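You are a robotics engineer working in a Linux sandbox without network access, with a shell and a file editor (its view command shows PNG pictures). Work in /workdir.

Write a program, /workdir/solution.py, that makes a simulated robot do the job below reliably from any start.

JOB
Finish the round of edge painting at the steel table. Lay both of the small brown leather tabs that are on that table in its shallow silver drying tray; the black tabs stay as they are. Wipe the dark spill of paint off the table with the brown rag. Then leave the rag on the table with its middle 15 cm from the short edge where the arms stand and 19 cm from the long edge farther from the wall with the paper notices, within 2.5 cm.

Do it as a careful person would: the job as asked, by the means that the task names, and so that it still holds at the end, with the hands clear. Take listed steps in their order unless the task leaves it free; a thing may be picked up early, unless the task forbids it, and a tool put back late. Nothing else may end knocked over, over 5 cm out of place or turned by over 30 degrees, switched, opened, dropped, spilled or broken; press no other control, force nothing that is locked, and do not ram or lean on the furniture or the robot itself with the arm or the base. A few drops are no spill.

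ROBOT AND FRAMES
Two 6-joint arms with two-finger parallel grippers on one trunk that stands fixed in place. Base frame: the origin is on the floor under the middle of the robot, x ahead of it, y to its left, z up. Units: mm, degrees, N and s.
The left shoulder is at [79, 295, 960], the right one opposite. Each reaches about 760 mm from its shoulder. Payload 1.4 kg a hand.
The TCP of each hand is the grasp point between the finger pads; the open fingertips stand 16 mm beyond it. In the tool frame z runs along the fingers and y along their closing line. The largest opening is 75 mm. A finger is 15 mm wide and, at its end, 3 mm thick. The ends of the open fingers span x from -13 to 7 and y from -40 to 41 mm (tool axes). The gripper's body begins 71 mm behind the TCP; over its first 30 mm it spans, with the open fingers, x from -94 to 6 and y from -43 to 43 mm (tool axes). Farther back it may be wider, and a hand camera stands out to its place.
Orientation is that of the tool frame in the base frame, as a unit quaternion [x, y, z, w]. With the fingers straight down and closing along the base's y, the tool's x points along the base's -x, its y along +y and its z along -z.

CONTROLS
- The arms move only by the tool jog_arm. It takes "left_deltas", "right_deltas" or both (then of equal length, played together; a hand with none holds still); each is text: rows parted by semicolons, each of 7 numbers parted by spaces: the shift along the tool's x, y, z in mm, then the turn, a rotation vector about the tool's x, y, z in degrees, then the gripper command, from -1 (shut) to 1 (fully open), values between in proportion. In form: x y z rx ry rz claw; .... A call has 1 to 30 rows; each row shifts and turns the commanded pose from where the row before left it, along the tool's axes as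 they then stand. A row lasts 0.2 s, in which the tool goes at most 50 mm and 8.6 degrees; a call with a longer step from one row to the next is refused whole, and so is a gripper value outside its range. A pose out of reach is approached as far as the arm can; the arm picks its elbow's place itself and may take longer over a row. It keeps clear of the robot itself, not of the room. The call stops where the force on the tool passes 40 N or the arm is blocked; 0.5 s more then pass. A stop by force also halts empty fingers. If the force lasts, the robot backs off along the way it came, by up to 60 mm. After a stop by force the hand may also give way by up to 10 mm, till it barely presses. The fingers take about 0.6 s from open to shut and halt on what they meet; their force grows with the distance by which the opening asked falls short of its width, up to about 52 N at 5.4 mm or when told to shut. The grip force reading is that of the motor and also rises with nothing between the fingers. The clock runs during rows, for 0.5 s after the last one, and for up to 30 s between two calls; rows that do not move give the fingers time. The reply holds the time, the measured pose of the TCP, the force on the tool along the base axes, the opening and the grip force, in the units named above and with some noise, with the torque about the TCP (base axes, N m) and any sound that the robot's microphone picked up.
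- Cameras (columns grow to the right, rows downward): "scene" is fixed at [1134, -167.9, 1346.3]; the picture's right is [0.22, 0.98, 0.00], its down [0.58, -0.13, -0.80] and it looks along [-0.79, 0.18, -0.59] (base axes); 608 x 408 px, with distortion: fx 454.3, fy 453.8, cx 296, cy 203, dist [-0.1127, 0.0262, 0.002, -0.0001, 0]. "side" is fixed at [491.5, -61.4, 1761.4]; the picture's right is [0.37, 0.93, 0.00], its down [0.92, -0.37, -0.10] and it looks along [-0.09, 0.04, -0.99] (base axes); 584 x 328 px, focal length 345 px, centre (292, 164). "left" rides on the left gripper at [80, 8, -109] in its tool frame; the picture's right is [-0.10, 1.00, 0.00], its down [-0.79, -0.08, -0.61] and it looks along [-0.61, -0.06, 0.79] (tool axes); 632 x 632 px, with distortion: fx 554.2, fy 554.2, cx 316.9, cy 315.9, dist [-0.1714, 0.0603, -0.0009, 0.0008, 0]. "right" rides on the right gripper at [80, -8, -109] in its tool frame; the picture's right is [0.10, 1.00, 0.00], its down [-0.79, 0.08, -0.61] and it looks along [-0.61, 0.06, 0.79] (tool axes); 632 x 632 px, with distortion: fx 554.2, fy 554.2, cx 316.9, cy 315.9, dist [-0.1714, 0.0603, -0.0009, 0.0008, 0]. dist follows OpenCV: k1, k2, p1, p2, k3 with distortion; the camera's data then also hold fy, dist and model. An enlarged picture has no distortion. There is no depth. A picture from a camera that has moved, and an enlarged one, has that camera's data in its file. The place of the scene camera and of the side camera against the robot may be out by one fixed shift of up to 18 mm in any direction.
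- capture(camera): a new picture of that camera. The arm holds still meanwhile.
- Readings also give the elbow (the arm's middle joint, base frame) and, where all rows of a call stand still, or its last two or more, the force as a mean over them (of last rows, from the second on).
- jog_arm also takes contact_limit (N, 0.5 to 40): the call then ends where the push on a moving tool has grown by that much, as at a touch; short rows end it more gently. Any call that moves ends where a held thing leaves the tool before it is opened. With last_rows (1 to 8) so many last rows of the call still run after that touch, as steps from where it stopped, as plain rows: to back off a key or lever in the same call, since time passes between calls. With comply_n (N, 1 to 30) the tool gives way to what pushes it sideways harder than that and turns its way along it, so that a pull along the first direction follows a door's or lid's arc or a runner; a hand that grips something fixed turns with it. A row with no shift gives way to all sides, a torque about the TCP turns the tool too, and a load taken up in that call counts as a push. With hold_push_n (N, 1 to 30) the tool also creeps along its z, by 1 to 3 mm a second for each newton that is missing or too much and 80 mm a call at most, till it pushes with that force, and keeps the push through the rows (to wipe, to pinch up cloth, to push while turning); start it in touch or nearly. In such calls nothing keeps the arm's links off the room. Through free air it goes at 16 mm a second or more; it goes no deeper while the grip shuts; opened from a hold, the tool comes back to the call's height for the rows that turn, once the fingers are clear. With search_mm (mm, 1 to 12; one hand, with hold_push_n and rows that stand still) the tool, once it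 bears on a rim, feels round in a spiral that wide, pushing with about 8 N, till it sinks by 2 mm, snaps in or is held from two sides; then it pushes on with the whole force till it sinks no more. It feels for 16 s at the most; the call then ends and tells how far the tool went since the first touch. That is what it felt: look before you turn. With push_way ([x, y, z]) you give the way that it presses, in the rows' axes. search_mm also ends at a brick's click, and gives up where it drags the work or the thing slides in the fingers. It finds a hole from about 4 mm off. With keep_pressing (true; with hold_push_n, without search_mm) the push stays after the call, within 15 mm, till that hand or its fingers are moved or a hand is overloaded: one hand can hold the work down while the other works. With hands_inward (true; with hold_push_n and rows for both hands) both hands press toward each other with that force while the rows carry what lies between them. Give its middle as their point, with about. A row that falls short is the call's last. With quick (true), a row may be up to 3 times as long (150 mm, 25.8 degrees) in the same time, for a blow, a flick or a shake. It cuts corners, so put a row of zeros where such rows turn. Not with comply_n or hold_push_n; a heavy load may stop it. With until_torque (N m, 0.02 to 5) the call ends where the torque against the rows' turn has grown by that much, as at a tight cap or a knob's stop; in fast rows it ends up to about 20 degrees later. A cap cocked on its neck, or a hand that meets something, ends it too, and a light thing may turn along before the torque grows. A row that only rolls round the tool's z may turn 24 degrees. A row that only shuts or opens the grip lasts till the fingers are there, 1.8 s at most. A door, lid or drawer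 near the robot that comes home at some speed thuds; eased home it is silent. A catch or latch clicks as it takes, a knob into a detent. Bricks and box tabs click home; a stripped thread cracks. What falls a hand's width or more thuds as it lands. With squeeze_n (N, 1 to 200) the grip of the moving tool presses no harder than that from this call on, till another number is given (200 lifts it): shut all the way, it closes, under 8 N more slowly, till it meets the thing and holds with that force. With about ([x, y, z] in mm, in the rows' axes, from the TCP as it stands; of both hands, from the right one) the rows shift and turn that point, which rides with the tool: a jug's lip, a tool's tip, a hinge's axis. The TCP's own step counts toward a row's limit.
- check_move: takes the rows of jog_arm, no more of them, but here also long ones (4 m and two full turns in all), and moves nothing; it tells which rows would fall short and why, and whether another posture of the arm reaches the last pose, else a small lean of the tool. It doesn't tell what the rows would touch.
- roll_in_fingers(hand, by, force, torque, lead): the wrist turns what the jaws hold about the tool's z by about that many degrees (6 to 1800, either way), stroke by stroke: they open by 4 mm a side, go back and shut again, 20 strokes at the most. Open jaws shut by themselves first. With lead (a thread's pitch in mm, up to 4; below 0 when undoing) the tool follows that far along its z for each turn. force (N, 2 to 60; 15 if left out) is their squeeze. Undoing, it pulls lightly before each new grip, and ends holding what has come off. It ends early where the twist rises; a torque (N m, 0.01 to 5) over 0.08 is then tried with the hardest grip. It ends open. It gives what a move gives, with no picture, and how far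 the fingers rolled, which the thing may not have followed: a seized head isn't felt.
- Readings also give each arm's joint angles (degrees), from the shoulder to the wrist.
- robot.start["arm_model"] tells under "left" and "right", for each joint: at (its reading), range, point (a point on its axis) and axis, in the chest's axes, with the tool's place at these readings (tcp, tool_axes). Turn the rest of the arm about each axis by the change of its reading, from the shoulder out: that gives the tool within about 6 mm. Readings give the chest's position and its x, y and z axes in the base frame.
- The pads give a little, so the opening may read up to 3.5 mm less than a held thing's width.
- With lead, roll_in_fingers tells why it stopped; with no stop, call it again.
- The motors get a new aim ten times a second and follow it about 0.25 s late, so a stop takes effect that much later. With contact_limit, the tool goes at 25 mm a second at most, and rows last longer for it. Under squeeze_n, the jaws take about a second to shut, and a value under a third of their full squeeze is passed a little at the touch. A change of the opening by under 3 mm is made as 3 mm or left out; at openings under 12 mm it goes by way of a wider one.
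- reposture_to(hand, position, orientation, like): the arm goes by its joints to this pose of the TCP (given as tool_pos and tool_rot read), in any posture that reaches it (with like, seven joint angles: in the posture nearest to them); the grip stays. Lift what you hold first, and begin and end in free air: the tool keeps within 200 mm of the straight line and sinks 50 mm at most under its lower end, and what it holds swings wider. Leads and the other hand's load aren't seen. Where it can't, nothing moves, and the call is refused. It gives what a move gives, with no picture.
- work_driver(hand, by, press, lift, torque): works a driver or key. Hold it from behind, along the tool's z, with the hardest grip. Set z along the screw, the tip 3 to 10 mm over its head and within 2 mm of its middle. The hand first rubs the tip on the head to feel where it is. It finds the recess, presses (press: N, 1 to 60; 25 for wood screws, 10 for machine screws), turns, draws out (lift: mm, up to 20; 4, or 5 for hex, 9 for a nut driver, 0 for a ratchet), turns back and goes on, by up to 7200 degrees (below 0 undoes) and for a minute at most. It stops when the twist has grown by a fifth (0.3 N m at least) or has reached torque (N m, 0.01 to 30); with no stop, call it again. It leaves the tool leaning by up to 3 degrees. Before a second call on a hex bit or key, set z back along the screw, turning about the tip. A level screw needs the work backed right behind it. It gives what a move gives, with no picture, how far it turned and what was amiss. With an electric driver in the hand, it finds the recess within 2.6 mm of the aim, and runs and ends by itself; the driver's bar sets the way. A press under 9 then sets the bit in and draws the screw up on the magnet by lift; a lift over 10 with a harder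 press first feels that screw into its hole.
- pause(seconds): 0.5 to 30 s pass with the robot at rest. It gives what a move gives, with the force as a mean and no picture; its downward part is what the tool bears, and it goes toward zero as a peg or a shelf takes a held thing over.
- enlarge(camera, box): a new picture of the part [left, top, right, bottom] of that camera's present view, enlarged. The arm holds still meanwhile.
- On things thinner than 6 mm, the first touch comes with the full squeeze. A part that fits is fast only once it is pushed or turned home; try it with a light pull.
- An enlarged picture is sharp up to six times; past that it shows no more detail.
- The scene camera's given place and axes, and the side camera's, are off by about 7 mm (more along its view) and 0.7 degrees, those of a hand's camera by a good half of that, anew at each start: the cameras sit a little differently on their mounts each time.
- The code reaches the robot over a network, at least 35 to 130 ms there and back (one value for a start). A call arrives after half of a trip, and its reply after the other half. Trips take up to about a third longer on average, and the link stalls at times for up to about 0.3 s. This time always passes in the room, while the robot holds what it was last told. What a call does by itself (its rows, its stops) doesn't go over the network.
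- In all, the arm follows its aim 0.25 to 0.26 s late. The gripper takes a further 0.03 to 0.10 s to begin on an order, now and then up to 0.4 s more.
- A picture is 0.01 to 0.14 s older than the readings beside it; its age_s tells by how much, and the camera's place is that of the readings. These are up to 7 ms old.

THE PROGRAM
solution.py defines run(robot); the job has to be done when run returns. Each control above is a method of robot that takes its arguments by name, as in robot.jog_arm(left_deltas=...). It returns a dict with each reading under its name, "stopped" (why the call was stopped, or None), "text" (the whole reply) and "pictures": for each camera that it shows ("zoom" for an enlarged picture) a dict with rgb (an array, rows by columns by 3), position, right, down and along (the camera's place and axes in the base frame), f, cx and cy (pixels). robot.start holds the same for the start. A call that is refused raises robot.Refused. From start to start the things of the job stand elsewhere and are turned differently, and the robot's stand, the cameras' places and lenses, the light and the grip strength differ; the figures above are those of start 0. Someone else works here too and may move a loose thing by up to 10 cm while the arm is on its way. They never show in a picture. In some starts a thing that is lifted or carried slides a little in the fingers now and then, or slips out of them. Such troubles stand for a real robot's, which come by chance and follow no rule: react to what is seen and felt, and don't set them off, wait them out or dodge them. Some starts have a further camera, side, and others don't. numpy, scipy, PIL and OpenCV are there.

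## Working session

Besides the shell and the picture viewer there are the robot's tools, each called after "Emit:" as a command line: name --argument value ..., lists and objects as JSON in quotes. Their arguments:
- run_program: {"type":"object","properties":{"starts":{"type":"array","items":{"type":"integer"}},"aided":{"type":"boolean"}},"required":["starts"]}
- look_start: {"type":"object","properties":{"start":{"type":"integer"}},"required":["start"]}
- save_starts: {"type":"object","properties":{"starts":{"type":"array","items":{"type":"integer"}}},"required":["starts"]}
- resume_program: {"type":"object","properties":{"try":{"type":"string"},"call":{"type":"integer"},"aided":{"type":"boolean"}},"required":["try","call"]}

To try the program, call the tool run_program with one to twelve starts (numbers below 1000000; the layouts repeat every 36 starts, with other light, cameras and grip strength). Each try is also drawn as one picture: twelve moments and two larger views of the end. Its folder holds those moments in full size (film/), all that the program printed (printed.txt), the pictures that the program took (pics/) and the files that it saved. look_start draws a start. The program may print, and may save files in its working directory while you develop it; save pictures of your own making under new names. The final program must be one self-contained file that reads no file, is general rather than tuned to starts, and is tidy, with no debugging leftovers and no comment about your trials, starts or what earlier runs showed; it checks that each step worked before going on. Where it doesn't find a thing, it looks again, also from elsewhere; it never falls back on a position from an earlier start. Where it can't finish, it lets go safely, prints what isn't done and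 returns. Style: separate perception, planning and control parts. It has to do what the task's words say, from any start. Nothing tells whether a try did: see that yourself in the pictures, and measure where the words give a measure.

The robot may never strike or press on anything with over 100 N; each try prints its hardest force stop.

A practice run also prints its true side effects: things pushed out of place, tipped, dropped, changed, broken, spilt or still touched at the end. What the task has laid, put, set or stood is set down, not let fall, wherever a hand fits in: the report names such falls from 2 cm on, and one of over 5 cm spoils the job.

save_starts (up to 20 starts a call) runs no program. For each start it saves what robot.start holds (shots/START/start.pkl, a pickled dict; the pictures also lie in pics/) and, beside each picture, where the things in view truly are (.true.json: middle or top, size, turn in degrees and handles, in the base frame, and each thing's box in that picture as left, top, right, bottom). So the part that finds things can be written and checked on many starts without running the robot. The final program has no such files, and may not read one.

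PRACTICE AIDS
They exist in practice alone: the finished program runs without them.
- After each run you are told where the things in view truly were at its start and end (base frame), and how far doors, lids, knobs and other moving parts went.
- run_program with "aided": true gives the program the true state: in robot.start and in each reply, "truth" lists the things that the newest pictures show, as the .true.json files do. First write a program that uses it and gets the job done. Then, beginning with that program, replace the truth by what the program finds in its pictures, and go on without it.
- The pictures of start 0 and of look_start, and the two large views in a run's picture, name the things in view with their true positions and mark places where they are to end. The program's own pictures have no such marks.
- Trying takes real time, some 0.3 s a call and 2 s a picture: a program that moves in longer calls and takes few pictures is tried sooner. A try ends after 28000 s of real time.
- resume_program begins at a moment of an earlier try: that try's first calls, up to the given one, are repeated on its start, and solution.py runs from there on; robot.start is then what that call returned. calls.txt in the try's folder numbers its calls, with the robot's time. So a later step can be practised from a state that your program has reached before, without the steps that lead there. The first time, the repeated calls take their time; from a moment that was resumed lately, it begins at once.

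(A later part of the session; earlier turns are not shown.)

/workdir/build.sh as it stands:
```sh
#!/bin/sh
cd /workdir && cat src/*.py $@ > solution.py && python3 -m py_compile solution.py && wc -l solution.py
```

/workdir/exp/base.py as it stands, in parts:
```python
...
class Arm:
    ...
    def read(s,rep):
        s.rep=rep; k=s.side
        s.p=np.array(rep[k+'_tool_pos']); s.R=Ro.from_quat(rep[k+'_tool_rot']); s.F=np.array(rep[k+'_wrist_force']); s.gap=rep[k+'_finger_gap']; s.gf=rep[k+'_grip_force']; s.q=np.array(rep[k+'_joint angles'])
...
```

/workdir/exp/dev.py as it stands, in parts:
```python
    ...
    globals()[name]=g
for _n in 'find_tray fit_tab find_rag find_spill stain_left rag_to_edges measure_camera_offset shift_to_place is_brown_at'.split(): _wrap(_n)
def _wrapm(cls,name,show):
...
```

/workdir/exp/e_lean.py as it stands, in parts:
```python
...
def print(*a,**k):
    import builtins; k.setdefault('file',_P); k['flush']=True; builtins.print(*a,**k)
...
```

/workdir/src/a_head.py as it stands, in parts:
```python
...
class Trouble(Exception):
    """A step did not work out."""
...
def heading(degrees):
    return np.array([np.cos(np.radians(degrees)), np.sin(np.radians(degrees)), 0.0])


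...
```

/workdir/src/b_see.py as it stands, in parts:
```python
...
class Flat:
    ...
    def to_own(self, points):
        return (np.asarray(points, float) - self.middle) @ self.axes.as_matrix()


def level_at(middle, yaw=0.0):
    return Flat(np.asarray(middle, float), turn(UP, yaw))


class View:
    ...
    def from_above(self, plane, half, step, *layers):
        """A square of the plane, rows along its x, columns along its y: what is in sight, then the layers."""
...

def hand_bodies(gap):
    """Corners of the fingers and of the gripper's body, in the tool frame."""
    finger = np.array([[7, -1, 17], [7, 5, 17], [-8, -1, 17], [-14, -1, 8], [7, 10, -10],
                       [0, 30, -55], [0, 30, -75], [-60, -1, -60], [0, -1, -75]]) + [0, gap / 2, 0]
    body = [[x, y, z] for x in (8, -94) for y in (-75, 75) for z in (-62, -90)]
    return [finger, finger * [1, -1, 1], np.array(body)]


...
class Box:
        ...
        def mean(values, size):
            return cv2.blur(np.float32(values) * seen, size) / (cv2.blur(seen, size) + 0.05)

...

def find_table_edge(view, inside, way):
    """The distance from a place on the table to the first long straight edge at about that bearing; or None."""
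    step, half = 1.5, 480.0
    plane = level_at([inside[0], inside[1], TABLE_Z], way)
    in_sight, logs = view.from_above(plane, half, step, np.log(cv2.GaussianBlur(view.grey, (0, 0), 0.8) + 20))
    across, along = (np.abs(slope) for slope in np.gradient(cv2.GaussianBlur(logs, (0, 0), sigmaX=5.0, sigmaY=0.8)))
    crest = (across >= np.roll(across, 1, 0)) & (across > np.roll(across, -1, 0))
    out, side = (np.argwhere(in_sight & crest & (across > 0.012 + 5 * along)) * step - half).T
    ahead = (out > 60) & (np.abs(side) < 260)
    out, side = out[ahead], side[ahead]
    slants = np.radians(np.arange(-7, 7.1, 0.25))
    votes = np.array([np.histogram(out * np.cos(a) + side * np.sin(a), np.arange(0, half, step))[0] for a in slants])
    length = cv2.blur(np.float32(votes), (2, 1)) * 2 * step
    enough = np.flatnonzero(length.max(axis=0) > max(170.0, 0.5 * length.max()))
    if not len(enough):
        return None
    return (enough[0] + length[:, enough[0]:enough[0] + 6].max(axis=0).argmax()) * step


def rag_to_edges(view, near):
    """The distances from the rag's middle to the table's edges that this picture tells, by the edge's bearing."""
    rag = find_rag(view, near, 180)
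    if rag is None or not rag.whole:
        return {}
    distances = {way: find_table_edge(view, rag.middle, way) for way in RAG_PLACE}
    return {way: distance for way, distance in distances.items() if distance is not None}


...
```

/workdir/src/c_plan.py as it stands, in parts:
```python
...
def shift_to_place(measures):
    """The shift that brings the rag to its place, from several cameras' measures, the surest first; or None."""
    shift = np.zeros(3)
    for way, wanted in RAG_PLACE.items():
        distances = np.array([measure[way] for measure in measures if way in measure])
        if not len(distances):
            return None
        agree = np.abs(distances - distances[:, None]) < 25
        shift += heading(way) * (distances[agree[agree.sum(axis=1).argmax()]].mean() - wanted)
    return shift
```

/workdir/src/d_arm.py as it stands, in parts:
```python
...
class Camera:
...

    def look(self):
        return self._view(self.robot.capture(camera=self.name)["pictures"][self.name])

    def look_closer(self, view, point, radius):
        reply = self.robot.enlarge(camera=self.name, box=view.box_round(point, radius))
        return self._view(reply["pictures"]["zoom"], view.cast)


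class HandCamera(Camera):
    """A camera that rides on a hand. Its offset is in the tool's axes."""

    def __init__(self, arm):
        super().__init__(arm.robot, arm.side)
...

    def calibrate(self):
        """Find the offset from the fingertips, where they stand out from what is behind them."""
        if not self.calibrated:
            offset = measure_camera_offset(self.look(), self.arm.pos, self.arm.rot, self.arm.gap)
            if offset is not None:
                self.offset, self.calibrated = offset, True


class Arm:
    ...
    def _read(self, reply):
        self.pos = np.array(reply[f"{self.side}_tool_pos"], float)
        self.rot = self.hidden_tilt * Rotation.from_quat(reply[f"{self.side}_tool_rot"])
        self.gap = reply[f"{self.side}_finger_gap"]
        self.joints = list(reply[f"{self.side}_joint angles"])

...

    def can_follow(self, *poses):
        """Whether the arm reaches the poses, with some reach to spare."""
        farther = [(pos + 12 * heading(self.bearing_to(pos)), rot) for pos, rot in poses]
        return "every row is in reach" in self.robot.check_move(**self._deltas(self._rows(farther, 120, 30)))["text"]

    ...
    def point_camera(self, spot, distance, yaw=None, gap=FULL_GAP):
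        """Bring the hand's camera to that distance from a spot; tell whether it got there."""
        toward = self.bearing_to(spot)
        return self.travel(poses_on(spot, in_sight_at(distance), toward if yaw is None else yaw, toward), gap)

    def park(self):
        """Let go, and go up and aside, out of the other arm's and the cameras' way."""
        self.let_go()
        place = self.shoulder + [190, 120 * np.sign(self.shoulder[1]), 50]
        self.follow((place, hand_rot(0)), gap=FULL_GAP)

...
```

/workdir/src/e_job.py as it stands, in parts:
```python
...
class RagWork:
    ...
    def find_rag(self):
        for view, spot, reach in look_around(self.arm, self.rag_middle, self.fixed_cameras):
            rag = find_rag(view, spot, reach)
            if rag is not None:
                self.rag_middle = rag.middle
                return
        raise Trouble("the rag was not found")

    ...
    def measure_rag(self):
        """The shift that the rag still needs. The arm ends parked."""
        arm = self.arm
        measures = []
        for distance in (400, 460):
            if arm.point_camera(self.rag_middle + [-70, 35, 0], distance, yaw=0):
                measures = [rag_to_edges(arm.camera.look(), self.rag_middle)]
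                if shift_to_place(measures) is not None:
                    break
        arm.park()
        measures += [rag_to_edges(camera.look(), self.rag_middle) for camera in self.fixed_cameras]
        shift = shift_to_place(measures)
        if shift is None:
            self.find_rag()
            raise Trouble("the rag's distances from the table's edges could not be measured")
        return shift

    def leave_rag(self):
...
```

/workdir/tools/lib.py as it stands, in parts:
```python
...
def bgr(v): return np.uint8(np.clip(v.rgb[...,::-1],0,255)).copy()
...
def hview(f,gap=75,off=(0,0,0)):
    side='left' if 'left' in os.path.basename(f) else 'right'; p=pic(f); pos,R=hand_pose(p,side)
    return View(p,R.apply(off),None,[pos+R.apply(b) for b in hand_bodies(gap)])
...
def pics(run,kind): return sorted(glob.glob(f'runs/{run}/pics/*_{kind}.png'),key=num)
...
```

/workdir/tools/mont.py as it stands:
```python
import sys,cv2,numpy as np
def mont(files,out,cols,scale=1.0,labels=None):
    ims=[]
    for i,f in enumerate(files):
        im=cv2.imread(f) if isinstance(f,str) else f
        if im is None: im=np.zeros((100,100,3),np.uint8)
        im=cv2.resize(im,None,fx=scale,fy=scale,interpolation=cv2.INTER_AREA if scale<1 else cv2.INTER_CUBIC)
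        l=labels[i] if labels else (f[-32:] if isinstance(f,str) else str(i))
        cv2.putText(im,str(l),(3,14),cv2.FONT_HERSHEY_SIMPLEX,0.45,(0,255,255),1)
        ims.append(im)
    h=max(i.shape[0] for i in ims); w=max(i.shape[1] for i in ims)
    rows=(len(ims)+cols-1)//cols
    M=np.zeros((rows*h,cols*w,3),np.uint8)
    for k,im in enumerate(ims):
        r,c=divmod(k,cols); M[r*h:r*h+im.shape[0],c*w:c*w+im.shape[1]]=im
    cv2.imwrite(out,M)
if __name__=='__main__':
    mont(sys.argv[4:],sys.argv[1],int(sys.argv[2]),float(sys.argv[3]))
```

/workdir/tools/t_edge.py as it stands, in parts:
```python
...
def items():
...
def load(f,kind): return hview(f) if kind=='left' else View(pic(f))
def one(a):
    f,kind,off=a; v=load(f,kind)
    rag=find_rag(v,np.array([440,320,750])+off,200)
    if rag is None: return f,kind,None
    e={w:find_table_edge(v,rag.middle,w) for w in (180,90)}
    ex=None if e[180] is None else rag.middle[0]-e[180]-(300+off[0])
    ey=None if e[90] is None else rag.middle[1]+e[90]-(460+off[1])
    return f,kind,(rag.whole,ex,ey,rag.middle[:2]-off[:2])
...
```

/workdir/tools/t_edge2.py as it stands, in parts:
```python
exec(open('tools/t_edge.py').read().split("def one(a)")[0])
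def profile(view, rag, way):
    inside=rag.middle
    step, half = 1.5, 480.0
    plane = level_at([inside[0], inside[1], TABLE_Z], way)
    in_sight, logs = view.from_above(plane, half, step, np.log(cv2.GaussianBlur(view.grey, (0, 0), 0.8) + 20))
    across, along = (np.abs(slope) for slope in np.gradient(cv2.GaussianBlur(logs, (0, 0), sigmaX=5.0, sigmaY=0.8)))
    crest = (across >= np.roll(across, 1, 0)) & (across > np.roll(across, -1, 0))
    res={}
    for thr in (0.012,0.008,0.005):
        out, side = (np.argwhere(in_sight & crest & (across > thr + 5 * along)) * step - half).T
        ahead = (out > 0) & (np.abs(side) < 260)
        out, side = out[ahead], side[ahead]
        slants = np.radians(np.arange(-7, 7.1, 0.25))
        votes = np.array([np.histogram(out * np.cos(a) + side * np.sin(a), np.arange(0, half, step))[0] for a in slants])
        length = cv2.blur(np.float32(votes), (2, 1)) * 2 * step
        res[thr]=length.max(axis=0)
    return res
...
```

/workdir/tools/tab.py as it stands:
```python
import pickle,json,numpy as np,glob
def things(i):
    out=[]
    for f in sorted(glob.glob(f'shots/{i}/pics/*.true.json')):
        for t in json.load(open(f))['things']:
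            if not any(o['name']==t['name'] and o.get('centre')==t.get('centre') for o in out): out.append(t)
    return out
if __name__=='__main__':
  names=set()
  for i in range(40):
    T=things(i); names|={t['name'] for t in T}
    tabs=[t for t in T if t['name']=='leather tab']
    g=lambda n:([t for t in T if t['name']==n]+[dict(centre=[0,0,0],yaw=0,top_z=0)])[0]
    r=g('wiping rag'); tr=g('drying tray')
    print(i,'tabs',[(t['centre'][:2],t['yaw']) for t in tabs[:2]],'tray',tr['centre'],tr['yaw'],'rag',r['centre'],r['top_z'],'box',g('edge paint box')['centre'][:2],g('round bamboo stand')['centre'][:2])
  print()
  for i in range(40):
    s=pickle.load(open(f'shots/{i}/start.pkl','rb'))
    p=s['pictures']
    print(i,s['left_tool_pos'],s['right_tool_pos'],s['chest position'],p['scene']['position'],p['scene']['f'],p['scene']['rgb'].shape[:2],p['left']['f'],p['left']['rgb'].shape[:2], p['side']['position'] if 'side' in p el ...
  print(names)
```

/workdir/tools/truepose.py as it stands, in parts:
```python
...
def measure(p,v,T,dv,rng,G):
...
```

```bash
cd /workdir; cat > /tmp/an2.py <<'EOF'
import pickle,numpy as np
np.set_printoptions(precision=0,suppress=True,linewidth=200)
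res=pickle.load(open('/tmp/edge_prof.pkl','rb'))
for kind in('left','scene','side'):
  for w in(180,90):
    for f,k,whole,true,pr in res:
        if k!=kind: continue
        p=pr[w][0.008]; d=np.arange(len(p))*1.5
        t=p[np.abs(d-true[w])<35].max(); m=d<true[w]-40; F=p[m].max() if m.any() else 0
        en=np.flatnonzero(p>170)
        first=d[en[0]] if len(en) else None
        if first is not None and abs(first-true[w])>30 or (first is None and kind!='side'): print(kind,w,f,whole,'true',round(true[w]),'len',t,'false',F,'first',first, 'lenfirst',None if first is None else p[en[0]:en[0]+6].max())
EOF
python3 /tmp/an2.py
```

```text
left 180 runs/027_start7/pics/825_left.png True true 173 len 121.5 false 79.5 first None lenfirst None
left 180 runs/027_start7/pics/830_left.png True true 195 len 193.5 false 153.0 first 156.0 lenfirst 396.0
left 180 runs/030_start7/pics/323_left.png True true 192 len 210.0 false 154.5 first 153.0 lenfirst 403.5
left 180 runs/049_start1015/pics/355_left.png True true 172 len 169.5 false 81.0 first None lenfirst None
left 180 runs/049_start1015/pics/360_left.png True true 194 len 190.5 false 109.5 first 154.5 lenfirst 399.0
left 90 runs/027_start7/pics/830_left.png True true 168 len 190.5 false 177.0 first 72.0 lenfirst 177.0
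scene 180 runs/036_start23/pics/318_scene.png True true 114 len 324.0 false 7.5 first 147.0 lenfirst 324.0
scene 180 runs/036_start23/pics/353_scene.png True true 116 len 373.5 false 25.5 first 148.5 lenfirst 373.5
scene 180 runs/036_start27/pics/307_scene.png True true 164 len 111.0 false 37.5 first 363.0 lenfirst 229.5
scene 180 runs/036_start29/pics/291_scene.png True true 118 len 162.0 false 7.5 first 378.0 lenfirst 291.0
scene 180 runs/036_start29/pics/325_scene.png True true 119 len 268.5 false 10.5 first 151.5 lenfirst 268.5
scene 180 runs/037_start101/pics/292_scene.png True true 118 len 91.5 false 4.5 first 156.0 lenfirst 244.5
scene 180 runs/037_start101/pics/326_scene.png True true 118 len 111.0 false 19.5 first 153.0 lenfirst 298.5
scene 180 runs/037_start138/pics/319_scene.png True true 117 len 298.5 false 3.0 first 147.0 lenfirst 298.5
scene 180 runs/037_start138/pics/353_scene.png True true 114 len 370.5 false 12.0 first 145.5 lenfirst 370.5
scene 180 runs/037_start323/pics/335_scene.png True true 97 len 87.0 false 6.0 first 135.0 lenfirst 286.5
scene 180 runs/037_start323/pics/369_scene.png True true 113 len 142.5 false 9.0 first 148.5 lenfirst 325.5
scene 180 runs/049_start1016/pics/324_scene.png True true 138 len 145.5 false 49.5 first 352.5 lenfirst 300.0
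scene 180 runs/049_start1021/pics/367_scene.png True true 41 len 232.5 false 66.0 first 10.5 lenfirst 232.5
scene 90 runs/027_start1/pics/335_scene.png False true 106 len 129.0 false 51.0 first None lenfirst None
scene 90 runs/027_start1/pics/369_scene.png True true 199 len 127.5 false 129.0 first None lenfirst None
scene 90 runs/027_start5/pics/1002_scene.png False true 95 len 100.5 false 55.5 first None lenfirst None
scene 90 runs/027_start5/pics/1034_scene.png False true 177 len 99.0 false 96.0 first None lenfirst None
scene 90 runs/030_start5/pics/287_scene.png False true 103 len 99.0 false 49.5 first None lenfirst None
scene 90 runs/030_start5/pics/321_scene.png False true 176 len 97.5 false 93.0 first None lenfirst None
scene 90 runs/031_start17/pics/276_scene.png False true 100 len 144.0 false 73.5 first None lenfirst None
scene 90 runs/031_start17/pics/310_scene.png True true 187 len 145.5 false 138.0 first None lenfirst None
scene 90 runs/031_start19/pics/311_scene.png False true 104 len 126.0 false 55.5 first None lenfirst None
scene 90 runs/031_start19/pics/346_scene.png True true 188 len 126.0 false 70.5 first None lenfirst None
scene 90 runs/031_start20/pics/316_scene.png True true 139 len 76.5 false 385.5 first 94.5 lenfirst 385.5
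scene 90 runs/031_start20/pics/351_scene.png True true 228 len 76.5 false 399.0 first 183.0 lenfirst 399.0
scene 90 runs/031_start4/pics/276_scene.png False true 115 len 13.5 false 51.0 first None lenfirst None
scene 90 runs/031_start4/pics/316_scene.png False true 187 len 21.0 false 84.0 first None lenfirst None
scene 90 runs/031_start6/pics/380_scene.png True true 134 len 363.0 false 102.0 first 97.5 lenfirst 363.0
scene 90 runs/031_start6/pics/416_scene.png True true 223 len 396.0 false 115.5 first 186.0 lenfirst 396.0
scene 90 runs/036_start25/pics/308_scene.png False true 116 len 165.0 false 91.5 first None lenfirst None
scene 90 runs/036_start25/pics/342_scene.png True true 209 len 163.5 false 127.5 first None lenfirst None
scene 90 runs/037_start323/pics/335_scene.png True true 74 len 261.0 false 33.0 first 108.0 lenfirst 364.5
scene 90 runs/037_start323/pics/369_scene.png True true 166 len 261.0 false 91.5 first 199.5 lenfirst 405.0
scene 90 runs/037_start360/pics/285_scene.png False true 87 len 117.0 false 64.5 first None lenfirst None
scene 90 runs/037_start360/pics/320_scene.png False true 170 len 118.5 false 88.5 first None lenfirst None
scene 90 runs/049_start1013/pics/667_scene.png False true 124 len 61.5 false 39.0 first None lenfirst None
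scene 90 runs/049_start1013/pics/700_scene.png False true 206 len 64.5 false 93.0 first None lenfirst None
scene 90 runs/049_start1014/pics/322_scene.png True true 66 len 102.0 false 9.0 first 108.0 lenfirst 384.0
scene 90 runs/049_start1014/pics/358_scene.png True true 152 len 72.0 false 97.5 first 193.5 lenfirst 396.0
scene 90 runs/049_start1017/pics/311_scene.png False true 116 len 91.5 false 60.0 first None lenfirst None
scene 90 runs/049_start1017/pics/345_scene.png False true 203 len 93.0 false 112.5 first None lenfirst None
scene 90 runs/049_start1018/pics/323_scene.png False true 124 len 45.0 false 31.5 first None lenfirst None
scene 90 runs/049_start1018/pics/359_scene.png False true 203 len 55.5 false 52.5 first None lenfirst None
scene 90 runs/049_start1023/pics/307_scene.png True true 196 len 166.5 false 67.5 first None lenfirst None
side 90 runs/049_start1012/pics/281_side.png True true 115 len 348.0 false 186.0 first 70.5 lenfirst 186.0
```

```bash
cd /workdir; python3 - <<'EOF'
import re
s=open('tools/t_edge2.py').read()
s=s.replace("""    crest = (""","""    cover = cv2.fillPoly(np.zeros(logs.shape, np.uint8), [np.int32((plane.to_own(rag.outline)[:, 1::-1] + half) / step)], 1)
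    in_sight &= cv2.dilate(cover, np.ones((21, 21), np.uint8)) == 0
    crest = (""")
open('tools/t_edge2.py','w').write(s)
EOF
python3 tools/t_edge2.py; python3 /tmp/an.py | grep 0.008
cat > /tmp/an3.py <<'EOF'
import pickle,numpy as np,os,collections
np.set_printoptions(precision=0,suppress=True,linewidth=200)
res=pickle.load(open('/tmp/edge_prof.pkl','rb'))
def num(f): return int(os.path.basename(f).split('_')[0])
for L in(120,140,170):
  g=collections.defaultdict(dict)
  runs=collections.defaultdict(list)
  for r in res: runs[r[0].split('/')[1]].append(r)
  rows=[]
  for run,rs in runs.items():
    rs.sort(key=lambda r:num(r[0])); cur={}
    for f,k,whole,true,pr in rs:
        m={}
        for w in(180,90):
            p=pr[w][0.008]; en=np.flatnonzero(p>L)
            m[w]=np.nan if not len(en) or not whole else (en[0]+p[en[0]:en[0]+6].argmax())*1.5
        cur[k]=m
        if k=='side': rows.append((f,cur)); cur={}
  print('L',L,len(rows))
  for w in(180,90):
    A=np.array([[c.get(k,{}).get(w,np.nan) for k in('left','scene','side')] for f,c in rows])
    print(w,'missing',np.isnan(A).sum(0))
    for i,j in((0,1),(0,2),(1,2)):
        d=A[:,i]-A[:,j]; d=np.sort(d[~np.isnan(d)]); print('  ',i,j,len(d),d[:5],np.median(d),d[-5:])
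EOF
python3 /tmp/an3.py
```

```text
left 180 0.008 117 true lowest [122. 170. 184. 190. 194. 210. 255. 267.] median 297.0 false highest [ 44.  54.  57. 110. 153. 154.]
left 90 0.008 117 true lowest [178. 178. 178. 180. 180. 182. 186. 189.] median 226.5 false highest [ 86.  88. 100. 104. 142. 154.]
scene 180 0.008 112 true lowest [ 87.  92. 111. 111. 142. 146. 162. 180.] median 315.75 false highest [51. 51. 54. 57. 60. 66.]
scene 90 0.008 112 true lowest [14. 21. 45. 56. 62. 64. 72. 76.] median 357.75 false highest [ 96.  96.  99. 111. 386. 399.]
side 180 0.008 112 true lowest [195. 196. 200. 213. 216. 220. 222. 224.] median 329.25 false highest [ 54.  57.  64.  70.  78. 111.]
side 90 0.008 112 true lowest [ 0.  0.  0.  0.  0.  0.  0. 10.] median 367.5 false highest [80. 81. 84. 84. 84. 90.]
L 120 112
180 missing [ 3 19 20]
   0 1 91 [-218.  -12.  -12.  -10.  -10.] 0.0 [12. 12. 15. 16. 18.]
   0 2 90 [-9. -8. -8. -8. -6.] 0.0 [14. 14. 16. 18. 18.]
   1 2 75 [-22.  -9.  -3.  -3.  -3.] 1.5 [  6.   8.   8.   9. 218.]
90 missing [ 3 19 26]
   0 1 91 [-86. -74. -15. -14. -14.] -1.5 [ 6.  6. 10. 12. 14.]
   0 2 84 [-10. -10. -10.  -9.  -9.] -1.5 [ 9.  9.  9. 10. 12.]
   1 2 69 [-9. -9. -8. -8. -8.] 0.0 [ 9. 10. 12. 14. 14.]
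L 140 112
180 missing [ 3 19 20]
   0 1 91 [-218.  -12.  -12.  -10.  -10.] 0.0 [12. 12. 15. 16. 18.]
   0 2 90 [-9. -8. -8. -8. -8.] 0.0 [14. 14. 16. 18. 18.]
   1 2 75 [-22.  -9.  -4.  -3.  -3.] 1.5 [  6.   8.   8.   9. 218.]
90 missing [ 3 21 27]
   0 1 89 [-86. -74. -15. -14. -14.] -3.0 [ 4.  6. 10. 12. 14.]
   0 2 83 [-10. -10. -10.  -9.  -9.] -1.5 [ 6.  9.  9. 10. 12.]
   1 2 67 [-8. -8. -6. -6. -6.] -1.5 [ 6.  8.  8. 14. 14.]
L 170 112
180 missing [ 3 19 20]
   0 1 91 [-231. -218. -218.  -12.  -12.] -1.5 [12. 12. 15. 16. 18.]
   0 2 90 [-9. -8. -8. -8. -8.] 0.0 [14. 14. 16. 18. 18.]
   1 2 75 [-22.  -9.  -4.  -3.  -3.] 1.5 [  8.   8.   9. 218. 224.]
90 missing [ 3 24 27]
   0 1 86 [-15. -14. -14. -12. -10.] -3.0 [ 4.  6. 10. 12. 14.]
   0 2 83 [-10. -10. -10.  -9.  -9.] -3.0 [ 4.  4.  9.  9. 12.]
   1 2 65 [-8. -6. -6. -6. -4.] 0.0 [ 8.  8.  8. 14. 14.]
```

```bash
cd /workdir; python3 - <<'EOF'
exec(open('tools/lib.py').read())
ims=[]
for f in ['runs/049_start1021/pics/313_left.png','runs/049_start1015/pics/355_left.png','runs/049_start1015/pics/360_left.png']:
    v=hview(f); im=bgr(v); im[v.free==0]//=2; ims.append(cv2.resize(im,(420,420)))
cv2.imwrite('view/a.png',np.hstack(ims))
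EOF
```

```text
(no output)
```

View /workdir/view/a.png

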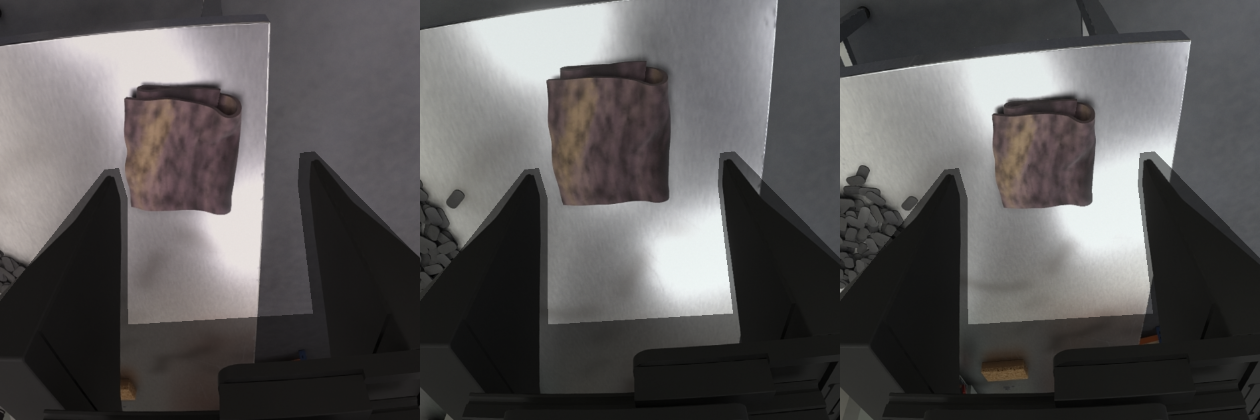

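```bash
cd /workdir; cat runs/050_start1013/printed.txt | head -60; cat runs/050_start1013/solution.py | head -60; sed -n 1,45p runs/049_start1013/trace.txt
```

```text
19.7 [564.9, -249.0, 951.8] [-0.052, 0.985, 0.02, 0.161] [5.3, 53.6, 0.0, 32.5, 75.4, 88.4, -0.5]
pic [ 456.3 -269.9 1027.2] [ 0.8124  0.1619 -0.5602] 0.016
pic [ 456.5 -269.9 1025.3] [ 0.8082  0.1614 -0.5662] 0.029
pic [ 456.6 -269.9 1024.9] [ 0.8074  0.1614 -0.5675] 0.042
pic [ 456.7 -269.9 1025.2] [ 0.8084  0.1614 -0.566 ] 0.045
pic [ 456.9 -269.9 1025.4] [ 0.8094  0.1615 -0.5646] 0.032
pic [ 456.9 -269.9 1025.4] [ 0.8094  0.1615 -0.5646] 0.045
pic [ 456.9 -269.9 1025.4] [ 0.8094  0.1615 -0.5646] 0.024
pic [ 456.9 -269.9 1025.3] [ 0.8093  0.1615 -0.5647] 0.018
21.4 [566.2, -248.9, 947.9] [-0.052, 0.986, 0.02, 0.158] [5.3, 54.3, 0.0, 32.0, 75.4, 88.4, -0.5]
22.4 [566.2, -248.9, 947.9] [-0.052, 0.986, 0.02, 0.158] [5.3, 54.3, 0.0, 32.0, 75.4, 88.4, -0.5]
23.5 [566.3, -248.9, 947.9] [-0.052, 0.986, 0.02, 0.159] [5.3, 54.3, 0.0, 32.0, 75.4, 88.4, -0.5]
24.6 [566.3, -248.9, 947.9] [-0.052, 0.986, 0.02, 0.159] [5.3, 54.3, 0.0, 31.9, 75.4, 88.4, -0.5]
25.6 [566.4, -248.9, 947.9] [-0.052, 0.986, 0.02, 0.159] [5.3, 54.3, 0.0, 31.9, 75.4, 88.4, -0.5]
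pic [ 457.9 -269.6 1026.5] [ 0.8142  0.1619 -0.5576] 0.027
import numpy as np
def run(robot):
    r = robot.start
    print(r["t"], r["right_tool_pos"], r["right_tool_rot"], r["right_joint angles"])
    for k in range(8):
        p = robot.capture(camera="right")["pictures"]["right"]
        print("pic", p["position"], p["along"], p["age_s"])
    for k in range(5):
        r = robot.pause(seconds=0.5)
        print(r["t"], r["right_tool_pos"], r["right_tool_rot"], r["right_joint angles"])
    p = robot.capture(camera="right")["pictures"]["right"]
    print("pic", p["position"], p["along"], p["age_s"])
[  0    0.0] let_go None left tip [341.2 199.6 924.4] lag [0. 0. 0.] gap 75.0 lean 0
[  1    2.2] let_go None right tip [327.  -73.3 926.1] lag [0. 0. 0.] gap 75.0 lean 1
[  2    2.2] find_tray -> Flat([ 627. -261.  766.] yaw 0 tilt [0. 0.])
[  6    7.8] travel True right tip [ 528.9 -265.4  917.2] lag [ 1.5  0.5 -2. ] gap 75.0 lean 12
[  7    7.8] find_tray -> Flat([ 618. -246.  766.] yaw 0 tilt [0. 0.])
[  7    7.8] tabs_in_tray [] box (array([ 402.5, -186.7,  750. ]), 14304)
[  9    9.8] travel True right tip [ 578.2 -250.7  823.1] lag [ 4.8 -0.4  7. ] gap 44.9 lean 19
[ 10    9.8] measure_camera_offset -> [0.6 0.1 2.7]
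[ 13   14.0] travel True right tip [354.  -27.4 936. ] lag [ 2.1 -1.   4.1] gap 75.0 lean 1
[ 17   15.9] travel True right tip [425.7   3.1 839.7] lag [-1.8  1.   4. ] gap 75.0 lean 7
[ 19   15.9] fit_tab -> Flat([427.3   4.9 757.3] yaw 88 tilt [-3.9 -2.1])
[ 21   15.9] fit_tab -> Flat([420.6   1.3 757.2] yaw 88 tilt [ 0. -0.])
[ 24   19.7] travel True right tip [ 568.9 -248.8  936.2] lag [31.8  2.1 10.7] gap 75.0 lean 15
[ 25   19.7] find_tray -> Flat([ 668.9 -247.7  766. ] yaw -3 tilt [0. 0.])
[ 25   19.7] tabs_in_tray [] box (array([ 402.5, -186.7,  750. ]), 14304)
[ 27   22.7] travel True right tip [406.9 -10.8 943.4] lag [15.2 11.9  4.2] gap 75.0 lean 5
[ 28   22.7] find_tray -> Flat([ 626.9 -259.7  766. ] yaw 0 tilt [0. 0.])
[ 29   22.7] find_tray -> None
[ 31   25.4] travel True right tip [ 378.1 -197.3  959.1] lag [ 2.4 -1.6 -2.9] gap 75.0 lean 1
[ 32   25.4] survey (array([ 376.9, -170.6,  750. ]), 11728)
[ 33   25.4] choose_pinch Pinch(yaw 0 spot [0. 0.] gap 22.0 m 2.9 lean 0)
[ 36   28.5] fit_tab -> Flat([418.8   3.2 757.7] yaw 88 tilt [-0.  -0.5])
[ 37   30.7] set_gap None right tip [421.7   3.4 810.3] lag [0.9 1.9 8.1] gap 22.1 lean 1
[ 50   44.9] sink_to False right tip [418.5   3.  763.6] lag [0.2 0.2 3.7] gap 22.1 lean 1
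[ 52   44.9] fit_tab -> Flat([417.    4.1 756.9] yaw 88 tilt [-0.  -0.5])
[ 52   44.9] is_over False [-1.1 -1.5  6.7] Pinch(yaw 0 spot [0. 0.] gap 22.0 m 3.0 lean 0)
[ 65   57.6] sink_to False right tip [416.8   3.6 758.4] lag [ 0.6 -1.2  2.4] gap 22.1 lean 0
[ 67   57.6] fit_tab -> Flat([417.7   3.9 756.9] yaw 88 tilt [-0.  -0.5])
[ 67   57.6] is_over True [-0.3  1.   1.5] Pinch(yaw 0 spot [0. 0.] gap 22.0 m 3.0 lean 0)
[ 75   65.5] sink_to True right tip [417.8   4.2 753.2] lag [ 1.  -0.   9.2] gap 22.1 lean 0
[ 75   65.5] reach_round tip [417.8   4.2 753.2] lag [ 1.  -0.   9.2] gap 22.1 lean 0
[ 76   67.7] set_gap None right tip [418.6   4.7 753.4] lag [1.8 0.6 9.4] gap 15.1 lean 0
[ 77   69.4] set_gap None right tip [418.8   4.6 753.4] lag [2.  0.5 9.4] gap 14.3 lean 0
[ 79   71.6] is_brown_at -> True
[ 79   71.6] pick_up tip [416.8   1.8 784. ] lag [ -1.6  -2.5 -10. ] gap 14.3 lean 1
[ 93   76.9] carry_over tip [ 634.7 -245.8  790.7] lag [0.6 0.1 2.7] gap 14.3 lean 24
[ 94   76.9] find_tray -> Flat([ 668.  -246.7  766. ] yaw -3 tilt [0. 0.])
[102   87.0] sink_to True right tip [ 641.  -244.6  769.3] lag [12.   1.1 18.3] gap 14.3 lean 26
[103   88.8] set_gap None right tip [ 641.4 -244.4  766.7] lag [12.3  1.3 15.7] gap 15.1 lean 27
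[104   90.7] set_gap None right tip [ 639.3 -244.8  764.7] lag [10.3  0.9 13.7] gap 25.2 lean 26
[106   93.5] let_go None right tip [ 618.6 -247.   835. ] lag [ 2.7 -0.1 -5.4] gap 25.2 lean 24
[106   93.5] let_go None right tip [ 618.6 -247.   835. ] lag [ 2.7 -0.1 -5.4] gap 25.2 lean 24
[111   95.3] travel True right tip [ 555.3 -252.3  909. ] lag [ 2.5  1.9 -2.6] gap 75.0 lean 18
[112   95.3] find_tray -> None
[113   95.3] find_tray -> Flat([ 665. -253.  766.] yaw 0 tilt [0. 0.])
```

```bash
cd /workdir; python3 - <<'EOF'
exec(open('tools/lib.py').read())
fs=pics('050_start1013','right'); print([num(f) for f in fs])
vs=[hview(f) for f in fs if num(f)>=25]
print([num(f) for f in fs if num(f)>=25])
def g(v): return cv2.GaussianBlur(v.grey,(0,0),2.0)
for a,b in zip(vs,vs[1:]):
    d=np.abs(g(a)-g(b))
    w=cv2.createHanningWindow((632,240),cv2.CV_32F)
    print([round(float(np.mean(d>t)),4) for t in (4,8,15,30)], np.round(cv2.phaseCorrelate(g(a)[:240].copy(),g(b)[:240].copy(),w)[0],1), np.round(cv2.phaseCorrelate(a.grey[:240].copy(),b.grey[:240].copy(),w)[0],1))
# same-pose pairs in ordinary runs
for run in sorted(os.listdir('runs')):
    if not run.startswith('049'): continue
    fs=pics(run,'left')
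    for a,b in zip(fs,fs[1:]):
        if num(b)-num(a)==1:
            A,B=hview(a),hview(b); d=np.abs(g(A)-g(B)); print(run,num(a),[round(float(np.mean(d>t)),4) for t in (4,8,15,30)], np.round(cv2.phaseCorrelate(A.grey[:240].copy(),B.grey[:240].copy(),w)[0],1))
EOF
sed -n 20,30p runs/049_start1013/calls.txt | cut -c1-400
```

```text
[29, 30, 31, 32, 33, 34, 35, 36, 43]
[29, 30, 31, 32, 33, 34, 35, 36, 43]
[0.9879, 0.9514, 0.5879, 0.1889] [0.9 0.6] [0.6 0.4]
[0.9815, 0.9229, 0.5363, 0.1563] [ 0.6 -1.9] [ 0.7 -2.4]
[0.6034, 0.3856, 0.0973, 0.0313] [ 0.8 -5.4] [ 0.6 -5.5]
[0.4554, 0.2933, 0.18, 0.0832] [  1.4 -12. ] [  1.3 -12.1]
[0.9477, 0.619, 0.3774, 0.0416] [ 0.7 -5. ] [ 0.6 -5.2]
[0.8646, 0.5483, 0.2122, 0.0618] [ 1.  -7.5] [ 0.7 -7.4]
[0.4123, 0.1613, 0.0839, 0.027] [ 0.7 -4.8] [ 0.6 -5. ]
[0.6369, 0.5295, 0.3664, 0.2007] [  4.1 -37.4] [  4.1 -37.8]
049_start1012 209 [0.8448, 0.5661, 0.1461, 0.0] [-0. -0.]
049_start1013 584 [0.6439, 0.2848, 0.0001, 0.0] [-0.  0.]
049_start1014 249 [0.9335, 0.6877, 0.4515, 0.0032] [-0. -0.]
049_start1015 247 [0.9934, 0.6857, 0.3832, 0.0] [0. 0.]
049_start1016 250 [0.6127, 0.1372, 0.0, 0.0] [0. 0.]
049_start1017 240 [0.8639, 0.5666, 0.1764, 0.0] [-0.   0.1]
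049_start1018 247 [0.5767, 0.1984, 0.0, 0.0] [0. 0.]
049_start1019 249 [0.0, 0.0, 0.0, 0.0] [0. 0.]
049_start1020 290 [0.7749, 0.4805, 0.1031, 0.0] [ 0. -0.]
049_start1021 245 [0.5253, 0.0962, 0.0, 0.0] [-0. -0.]
049_start1022 218 [0.7256, 0.4139, 0.0186, 0.0] [ 0. -0.]
049_start1023 202 [0.2175, 0.0, 0.0, 0.0] [-0. -0.]
20 16.4 s capture
21 16.6 s enlarge
22 16.9 s check_move
23 16.9 s check_move
24 19.7 s jog_arm
25 19.8 s capture
26 20.2 s check_move
27 22.7 s jog_arm
28 22.8 s capture
29 23.1 s capture
30 23.4 s check_move
```

```bash
cd /workdir; python3 - <<'EOF'
def sub(f,a,b):
    s=open(f).read(); assert s.count(a)==1,(f,a); open(f,'w').write(s.replace(a,b))
sub('src/b_see.py','''def find_table_edge(view, inside, way):
    """The distance from a place on the table to the first long straight edge at about that bearing; or None."""
    step, half = 1.5, 480.0
    plane = level_at([inside[0], inside[1], TABLE_Z], way)
    in_sight, logs = view.from_above(plane, half, step, np.log(cv2.GaussianBlur(view.grey, (0, 0), 0.8) + 20))
''','''def find_table_edge(view, rag, way):
    """The distance from the rag's middle to the first long straight edge at about that bearing; or None."""
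    step, half = 1.5, 480.0
    plane = level_at([rag.middle[0], rag.middle[1], TABLE_Z], way)
    in_sight, logs = view.from_above(plane, half, step, np.log(cv2.GaussianBlur(view.grey, (0, 0), 0.8) + 20))
    cover = cv2.fillPoly(np.zeros(logs.shape, np.uint8), [np.int32((plane.to_own(rag.outline)[:, 1::-1] + half) / step)], 1)
    in_sight &= cv2.dilate(cover, np.ones((21, 21), np.uint8)) == 0
''')
sub('src/b_see.py','''    cover = cv2.fillPoly(np.zeros(logs.shape, np.uint8), [np.int32((plane.to_own(rag.outline)[:, 1::-1] + half) / step)], 1)
    in_sight &= cv2.dilate(cover, np.ones((21, 21), np.uint8)) == 0
''','''    outline = np.int32((plane.to_own(rag.outline)[:, 1::-1] + half) / step)
    in_sight &= cv2.dilate(cv2.fillPoly(np.zeros(logs.shape, np.uint8), [outline], 1), np.ones((21, 21), np.uint8)) == 0
''')
sub('src/b_see.py','(across > 0.012 + 5 * along)','(across > 0.008 + 5 * along)')
sub('src/b_see.py','ahead = (out > 60) &','ahead = (out > 0) &')
sub('src/b_see.py','length.max(axis=0) > max(170.0, 0.5 * length.max()))','length.max(axis=0) > 150)')
sub('src/b_see.py','find_table_edge(view, rag.middle, way) for','find_table_edge(view, rag, way) for')
sub('src/b_see.py','''def hand_bodies(gap):''','''def drift_between(before, after):
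    """By how many pixels the picture of a hand's camera has shifted, in its part that the fingers leave free."""
    strips = [view.grey[:view.size[1] // 3].copy() for view in (before, after)]
    return np.hypot(*cv2.phaseCorrelate(*strips, cv2.createHanningWindow(strips[0].shape[::-1], cv2.CV_32F))[0])


def hand_bodies(gap):''')
sub('src/c_plan.py','''    """The shift that brings the rag to its place, from several cameras' measures, the surest first; or None."""
    shift = np.zeros(3)
    for way, wanted in RAG_PLACE.items():
        distances = np.array([measure[way] for measure in measures if way in measure])
        if not len(distances):
            return None
        agree = np.abs(distances - distances[:, None]) < 25
        shift += heading(way) * (distances[agree[agree.sum(axis=1).argmax()]].mean() - wanted)
    return shift
''','''    """The shift that brings the rag to its place; None unless most measures of each edge, two at least, agree."""
    shift = np.zeros(3)
    for way, wanted in RAG_PLACE.items():
        distances = [measure[way] for measure in measures if way in measure]
        agreeing = max(([d for d in distances if 0 <= d - least < 20] for least in distances), key=len, default=[])
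        if len(agreeing) < 2 or len(agreeing) <= len(distances) / 2:
            return None
        shift += heading(way) * (np.mean(agreeing) - wanted)
    return shift
''')
sub('src/d_arm.py','''    def calibrate(self):
''','''    def look(self):
        """A view from the hand at rest. On its soft joints, it may go on swaying for a while after a move."""
        view = super().look()
        for _ in range(8):
            self.arm.wait(0.5)
            before, view = view, super().look()
            if drift_between(before, view) < 1.5:
                break
        return view

    def calibrate(self):
''')
sub('src/d_arm.py','''    def can_follow(self, *poses):
''','''    def wait(self, seconds):
        self._read(self.robot.pause(seconds=seconds))

    def can_follow(self, *poses):
''')
sub('src/e_job.py','''        """The shift that the rag still needs. The arm ends parked."""
        arm = self.arm
        measures = []
        for distance in (400, 460):
            if arm.point_camera(self.rag_middle + [-70, 35, 0], distance, yaw=0):
                measures = [rag_to_edges(arm.camera.look(), self.rag_middle)]
                if shift_to_place(measures) is not None:
                    break
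        arm.park()
        measures += [rag_to_edges(camera.look(), self.rag_middle) for camera in self.fixed_cameras]
        shift = shift_to_place(measures)
        if shift is None:
            self.find_rag()
            raise Trouble("the rag's distances from the table's edges could not be measured")
        return shift
''','''        """The shift that the rag still needs, from the fixed cameras and as many views of the hand as it takes."""
        arm = self.arm
        arm.park()
        measures = [rag_to_edges(camera.look(), self.rag_middle) for camera in self.fixed_cameras]
        for distance in (400, 440, 360):
            for aside in ([-75, 25, 0], [-100, 5, 0], [-60, 50, 0]):
                if arm.point_camera(self.rag_middle + aside, distance, yaw=0):
                    measures.append(rag_to_edges(arm.camera.look(), self.rag_middle))
                    shift = shift_to_place(measures)
                    if shift is not None:
                        return shift
        self.find_rag()
        raise Trouble("the rag's distances from the table's edges could not be measured")
''')
sub('tools/t_edge.py','find_table_edge(v,rag.middle,w)','find_table_edge(v,rag,w)')
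sub('exp/dev.py','shift_to_place is_brown_at','shift_to_place is_brown_at drift_between')
EOF
awk 'length>120{print FILENAME": "FNR}' src/*.py; python3 tools/t_edge.py; ./build.sh exp/dev.py
```

```text
left 117 rag found 117 whole 115 no x 1 no y 0
   gross runs/036_start25/pics/340_left.png (np.True_, np.float64(-21.457887846388815), np.float64(-87.43454069386866), array([433.04, 260.07]))
scene 112 rag found 112 whole 93 no x 0 no y 20
   gross runs/036_start27/pics/307_scene.png (np.True_, np.float64(-200.96033606877688), np.float64(-1.2270418132083023), array([463.54, 362.77]))
   gross runs/049_start1014/pics/322_scene.png (np.True_, np.float64(-5.999182338511844), np.float64(44.514717906786586), array([439.5 , 393.51]))
   gross runs/049_start1014/pics/358_scene.png (np.True_, np.float64(-5.540839303991788), np.float64(44.027123848515885), array([441.46, 307.53]))
   gross runs/049_start1016/pics/324_scene.png (np.True_, np.float64(-216.34810606060609), np.float64(-18.523863636363615), array([437.65, 339.48]))
side 112 rag found 112 whole 92 no x 0 no y 26
1339 solution.py
```

```bash
cd /workdir; python3 - <<'EOF'
exec(open('tools/lib.py').read())
ims=[]
v=hview('runs/036_start25/pics/340_left.png'); im=bgr(v); im[v.free==0]//=2; ims.append(cv2.resize(im,(408,408)))
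ims.append(cv2.imread('runs/036_start27/pics/307_scene.png')); 
cv2.imwrite('view/a.png',np.hstack(ims))
EOF
```

```text
(no output)
```

View /workdir/view/a.png

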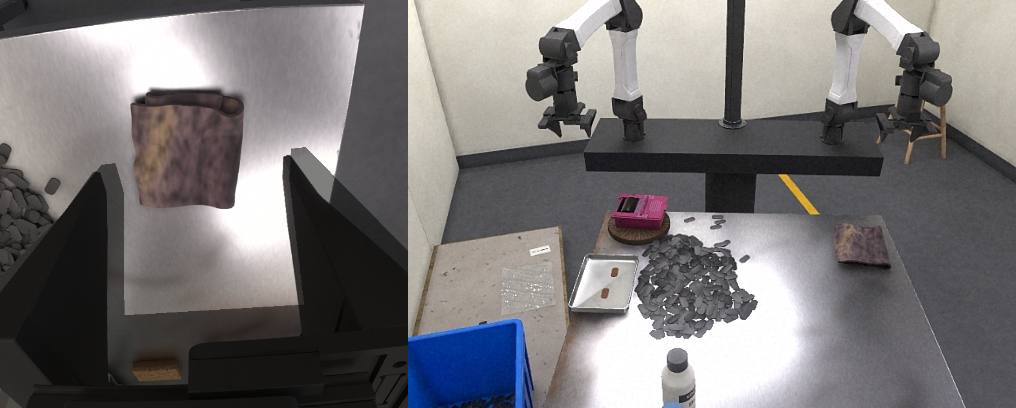

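```bash
cd /workdir; python3 - <<'EOF'
def sub(f,a,b):
    s=open(f).read(); assert s.count(a)==1,(f,a); open(f,'w').write(s.replace(a,b))
sub('src/b_see.py','''    in_sight &= cv2.dilate(cv2.fillPoly(np.zeros(logs.shape, np.uint8), [outline], 1), np.ones((21, 21), np.uint8)) == 0
''','''    bare = cv2.erode(cv2.fillPoly(np.uint8(in_sight), [outline], 0), np.ones((13, 13), np.uint8)) > 0
''')
sub('src/b_see.py','np.argwhere(in_sight & crest','np.argwhere(bare & crest')
EOF
python3 tools/t_edge.py; ./build.sh exp/dev.py
```

```text
left 117 rag found 117 whole 115 no x 3 no y 0
scene 112 rag found 112 whole 93 no x 0 no y 21
   gross runs/036_start27/pics/307_scene.png (np.True_, np.float64(-200.96033606877688), np.float64(-1.2270418132083023), array([463.54, 362.77]))
   gross runs/049_start1014/pics/322_scene.png (np.True_, np.float64(-5.999182338511844), np.float64(44.514717906786586), array([439.5 , 393.51]))
   gross runs/049_start1014/pics/358_scene.png (np.True_, np.float64(-5.540839303991788), np.float64(44.027123848515885), array([441.46, 307.53]))
   gross runs/049_start1016/pics/324_scene.png (np.True_, np.float64(-216.34810606060609), np.float64(-18.523863636363615), array([437.65, 339.48]))
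side 112 rag found 112 whole 92 no x 0 no y 26
1339 solution.py
```

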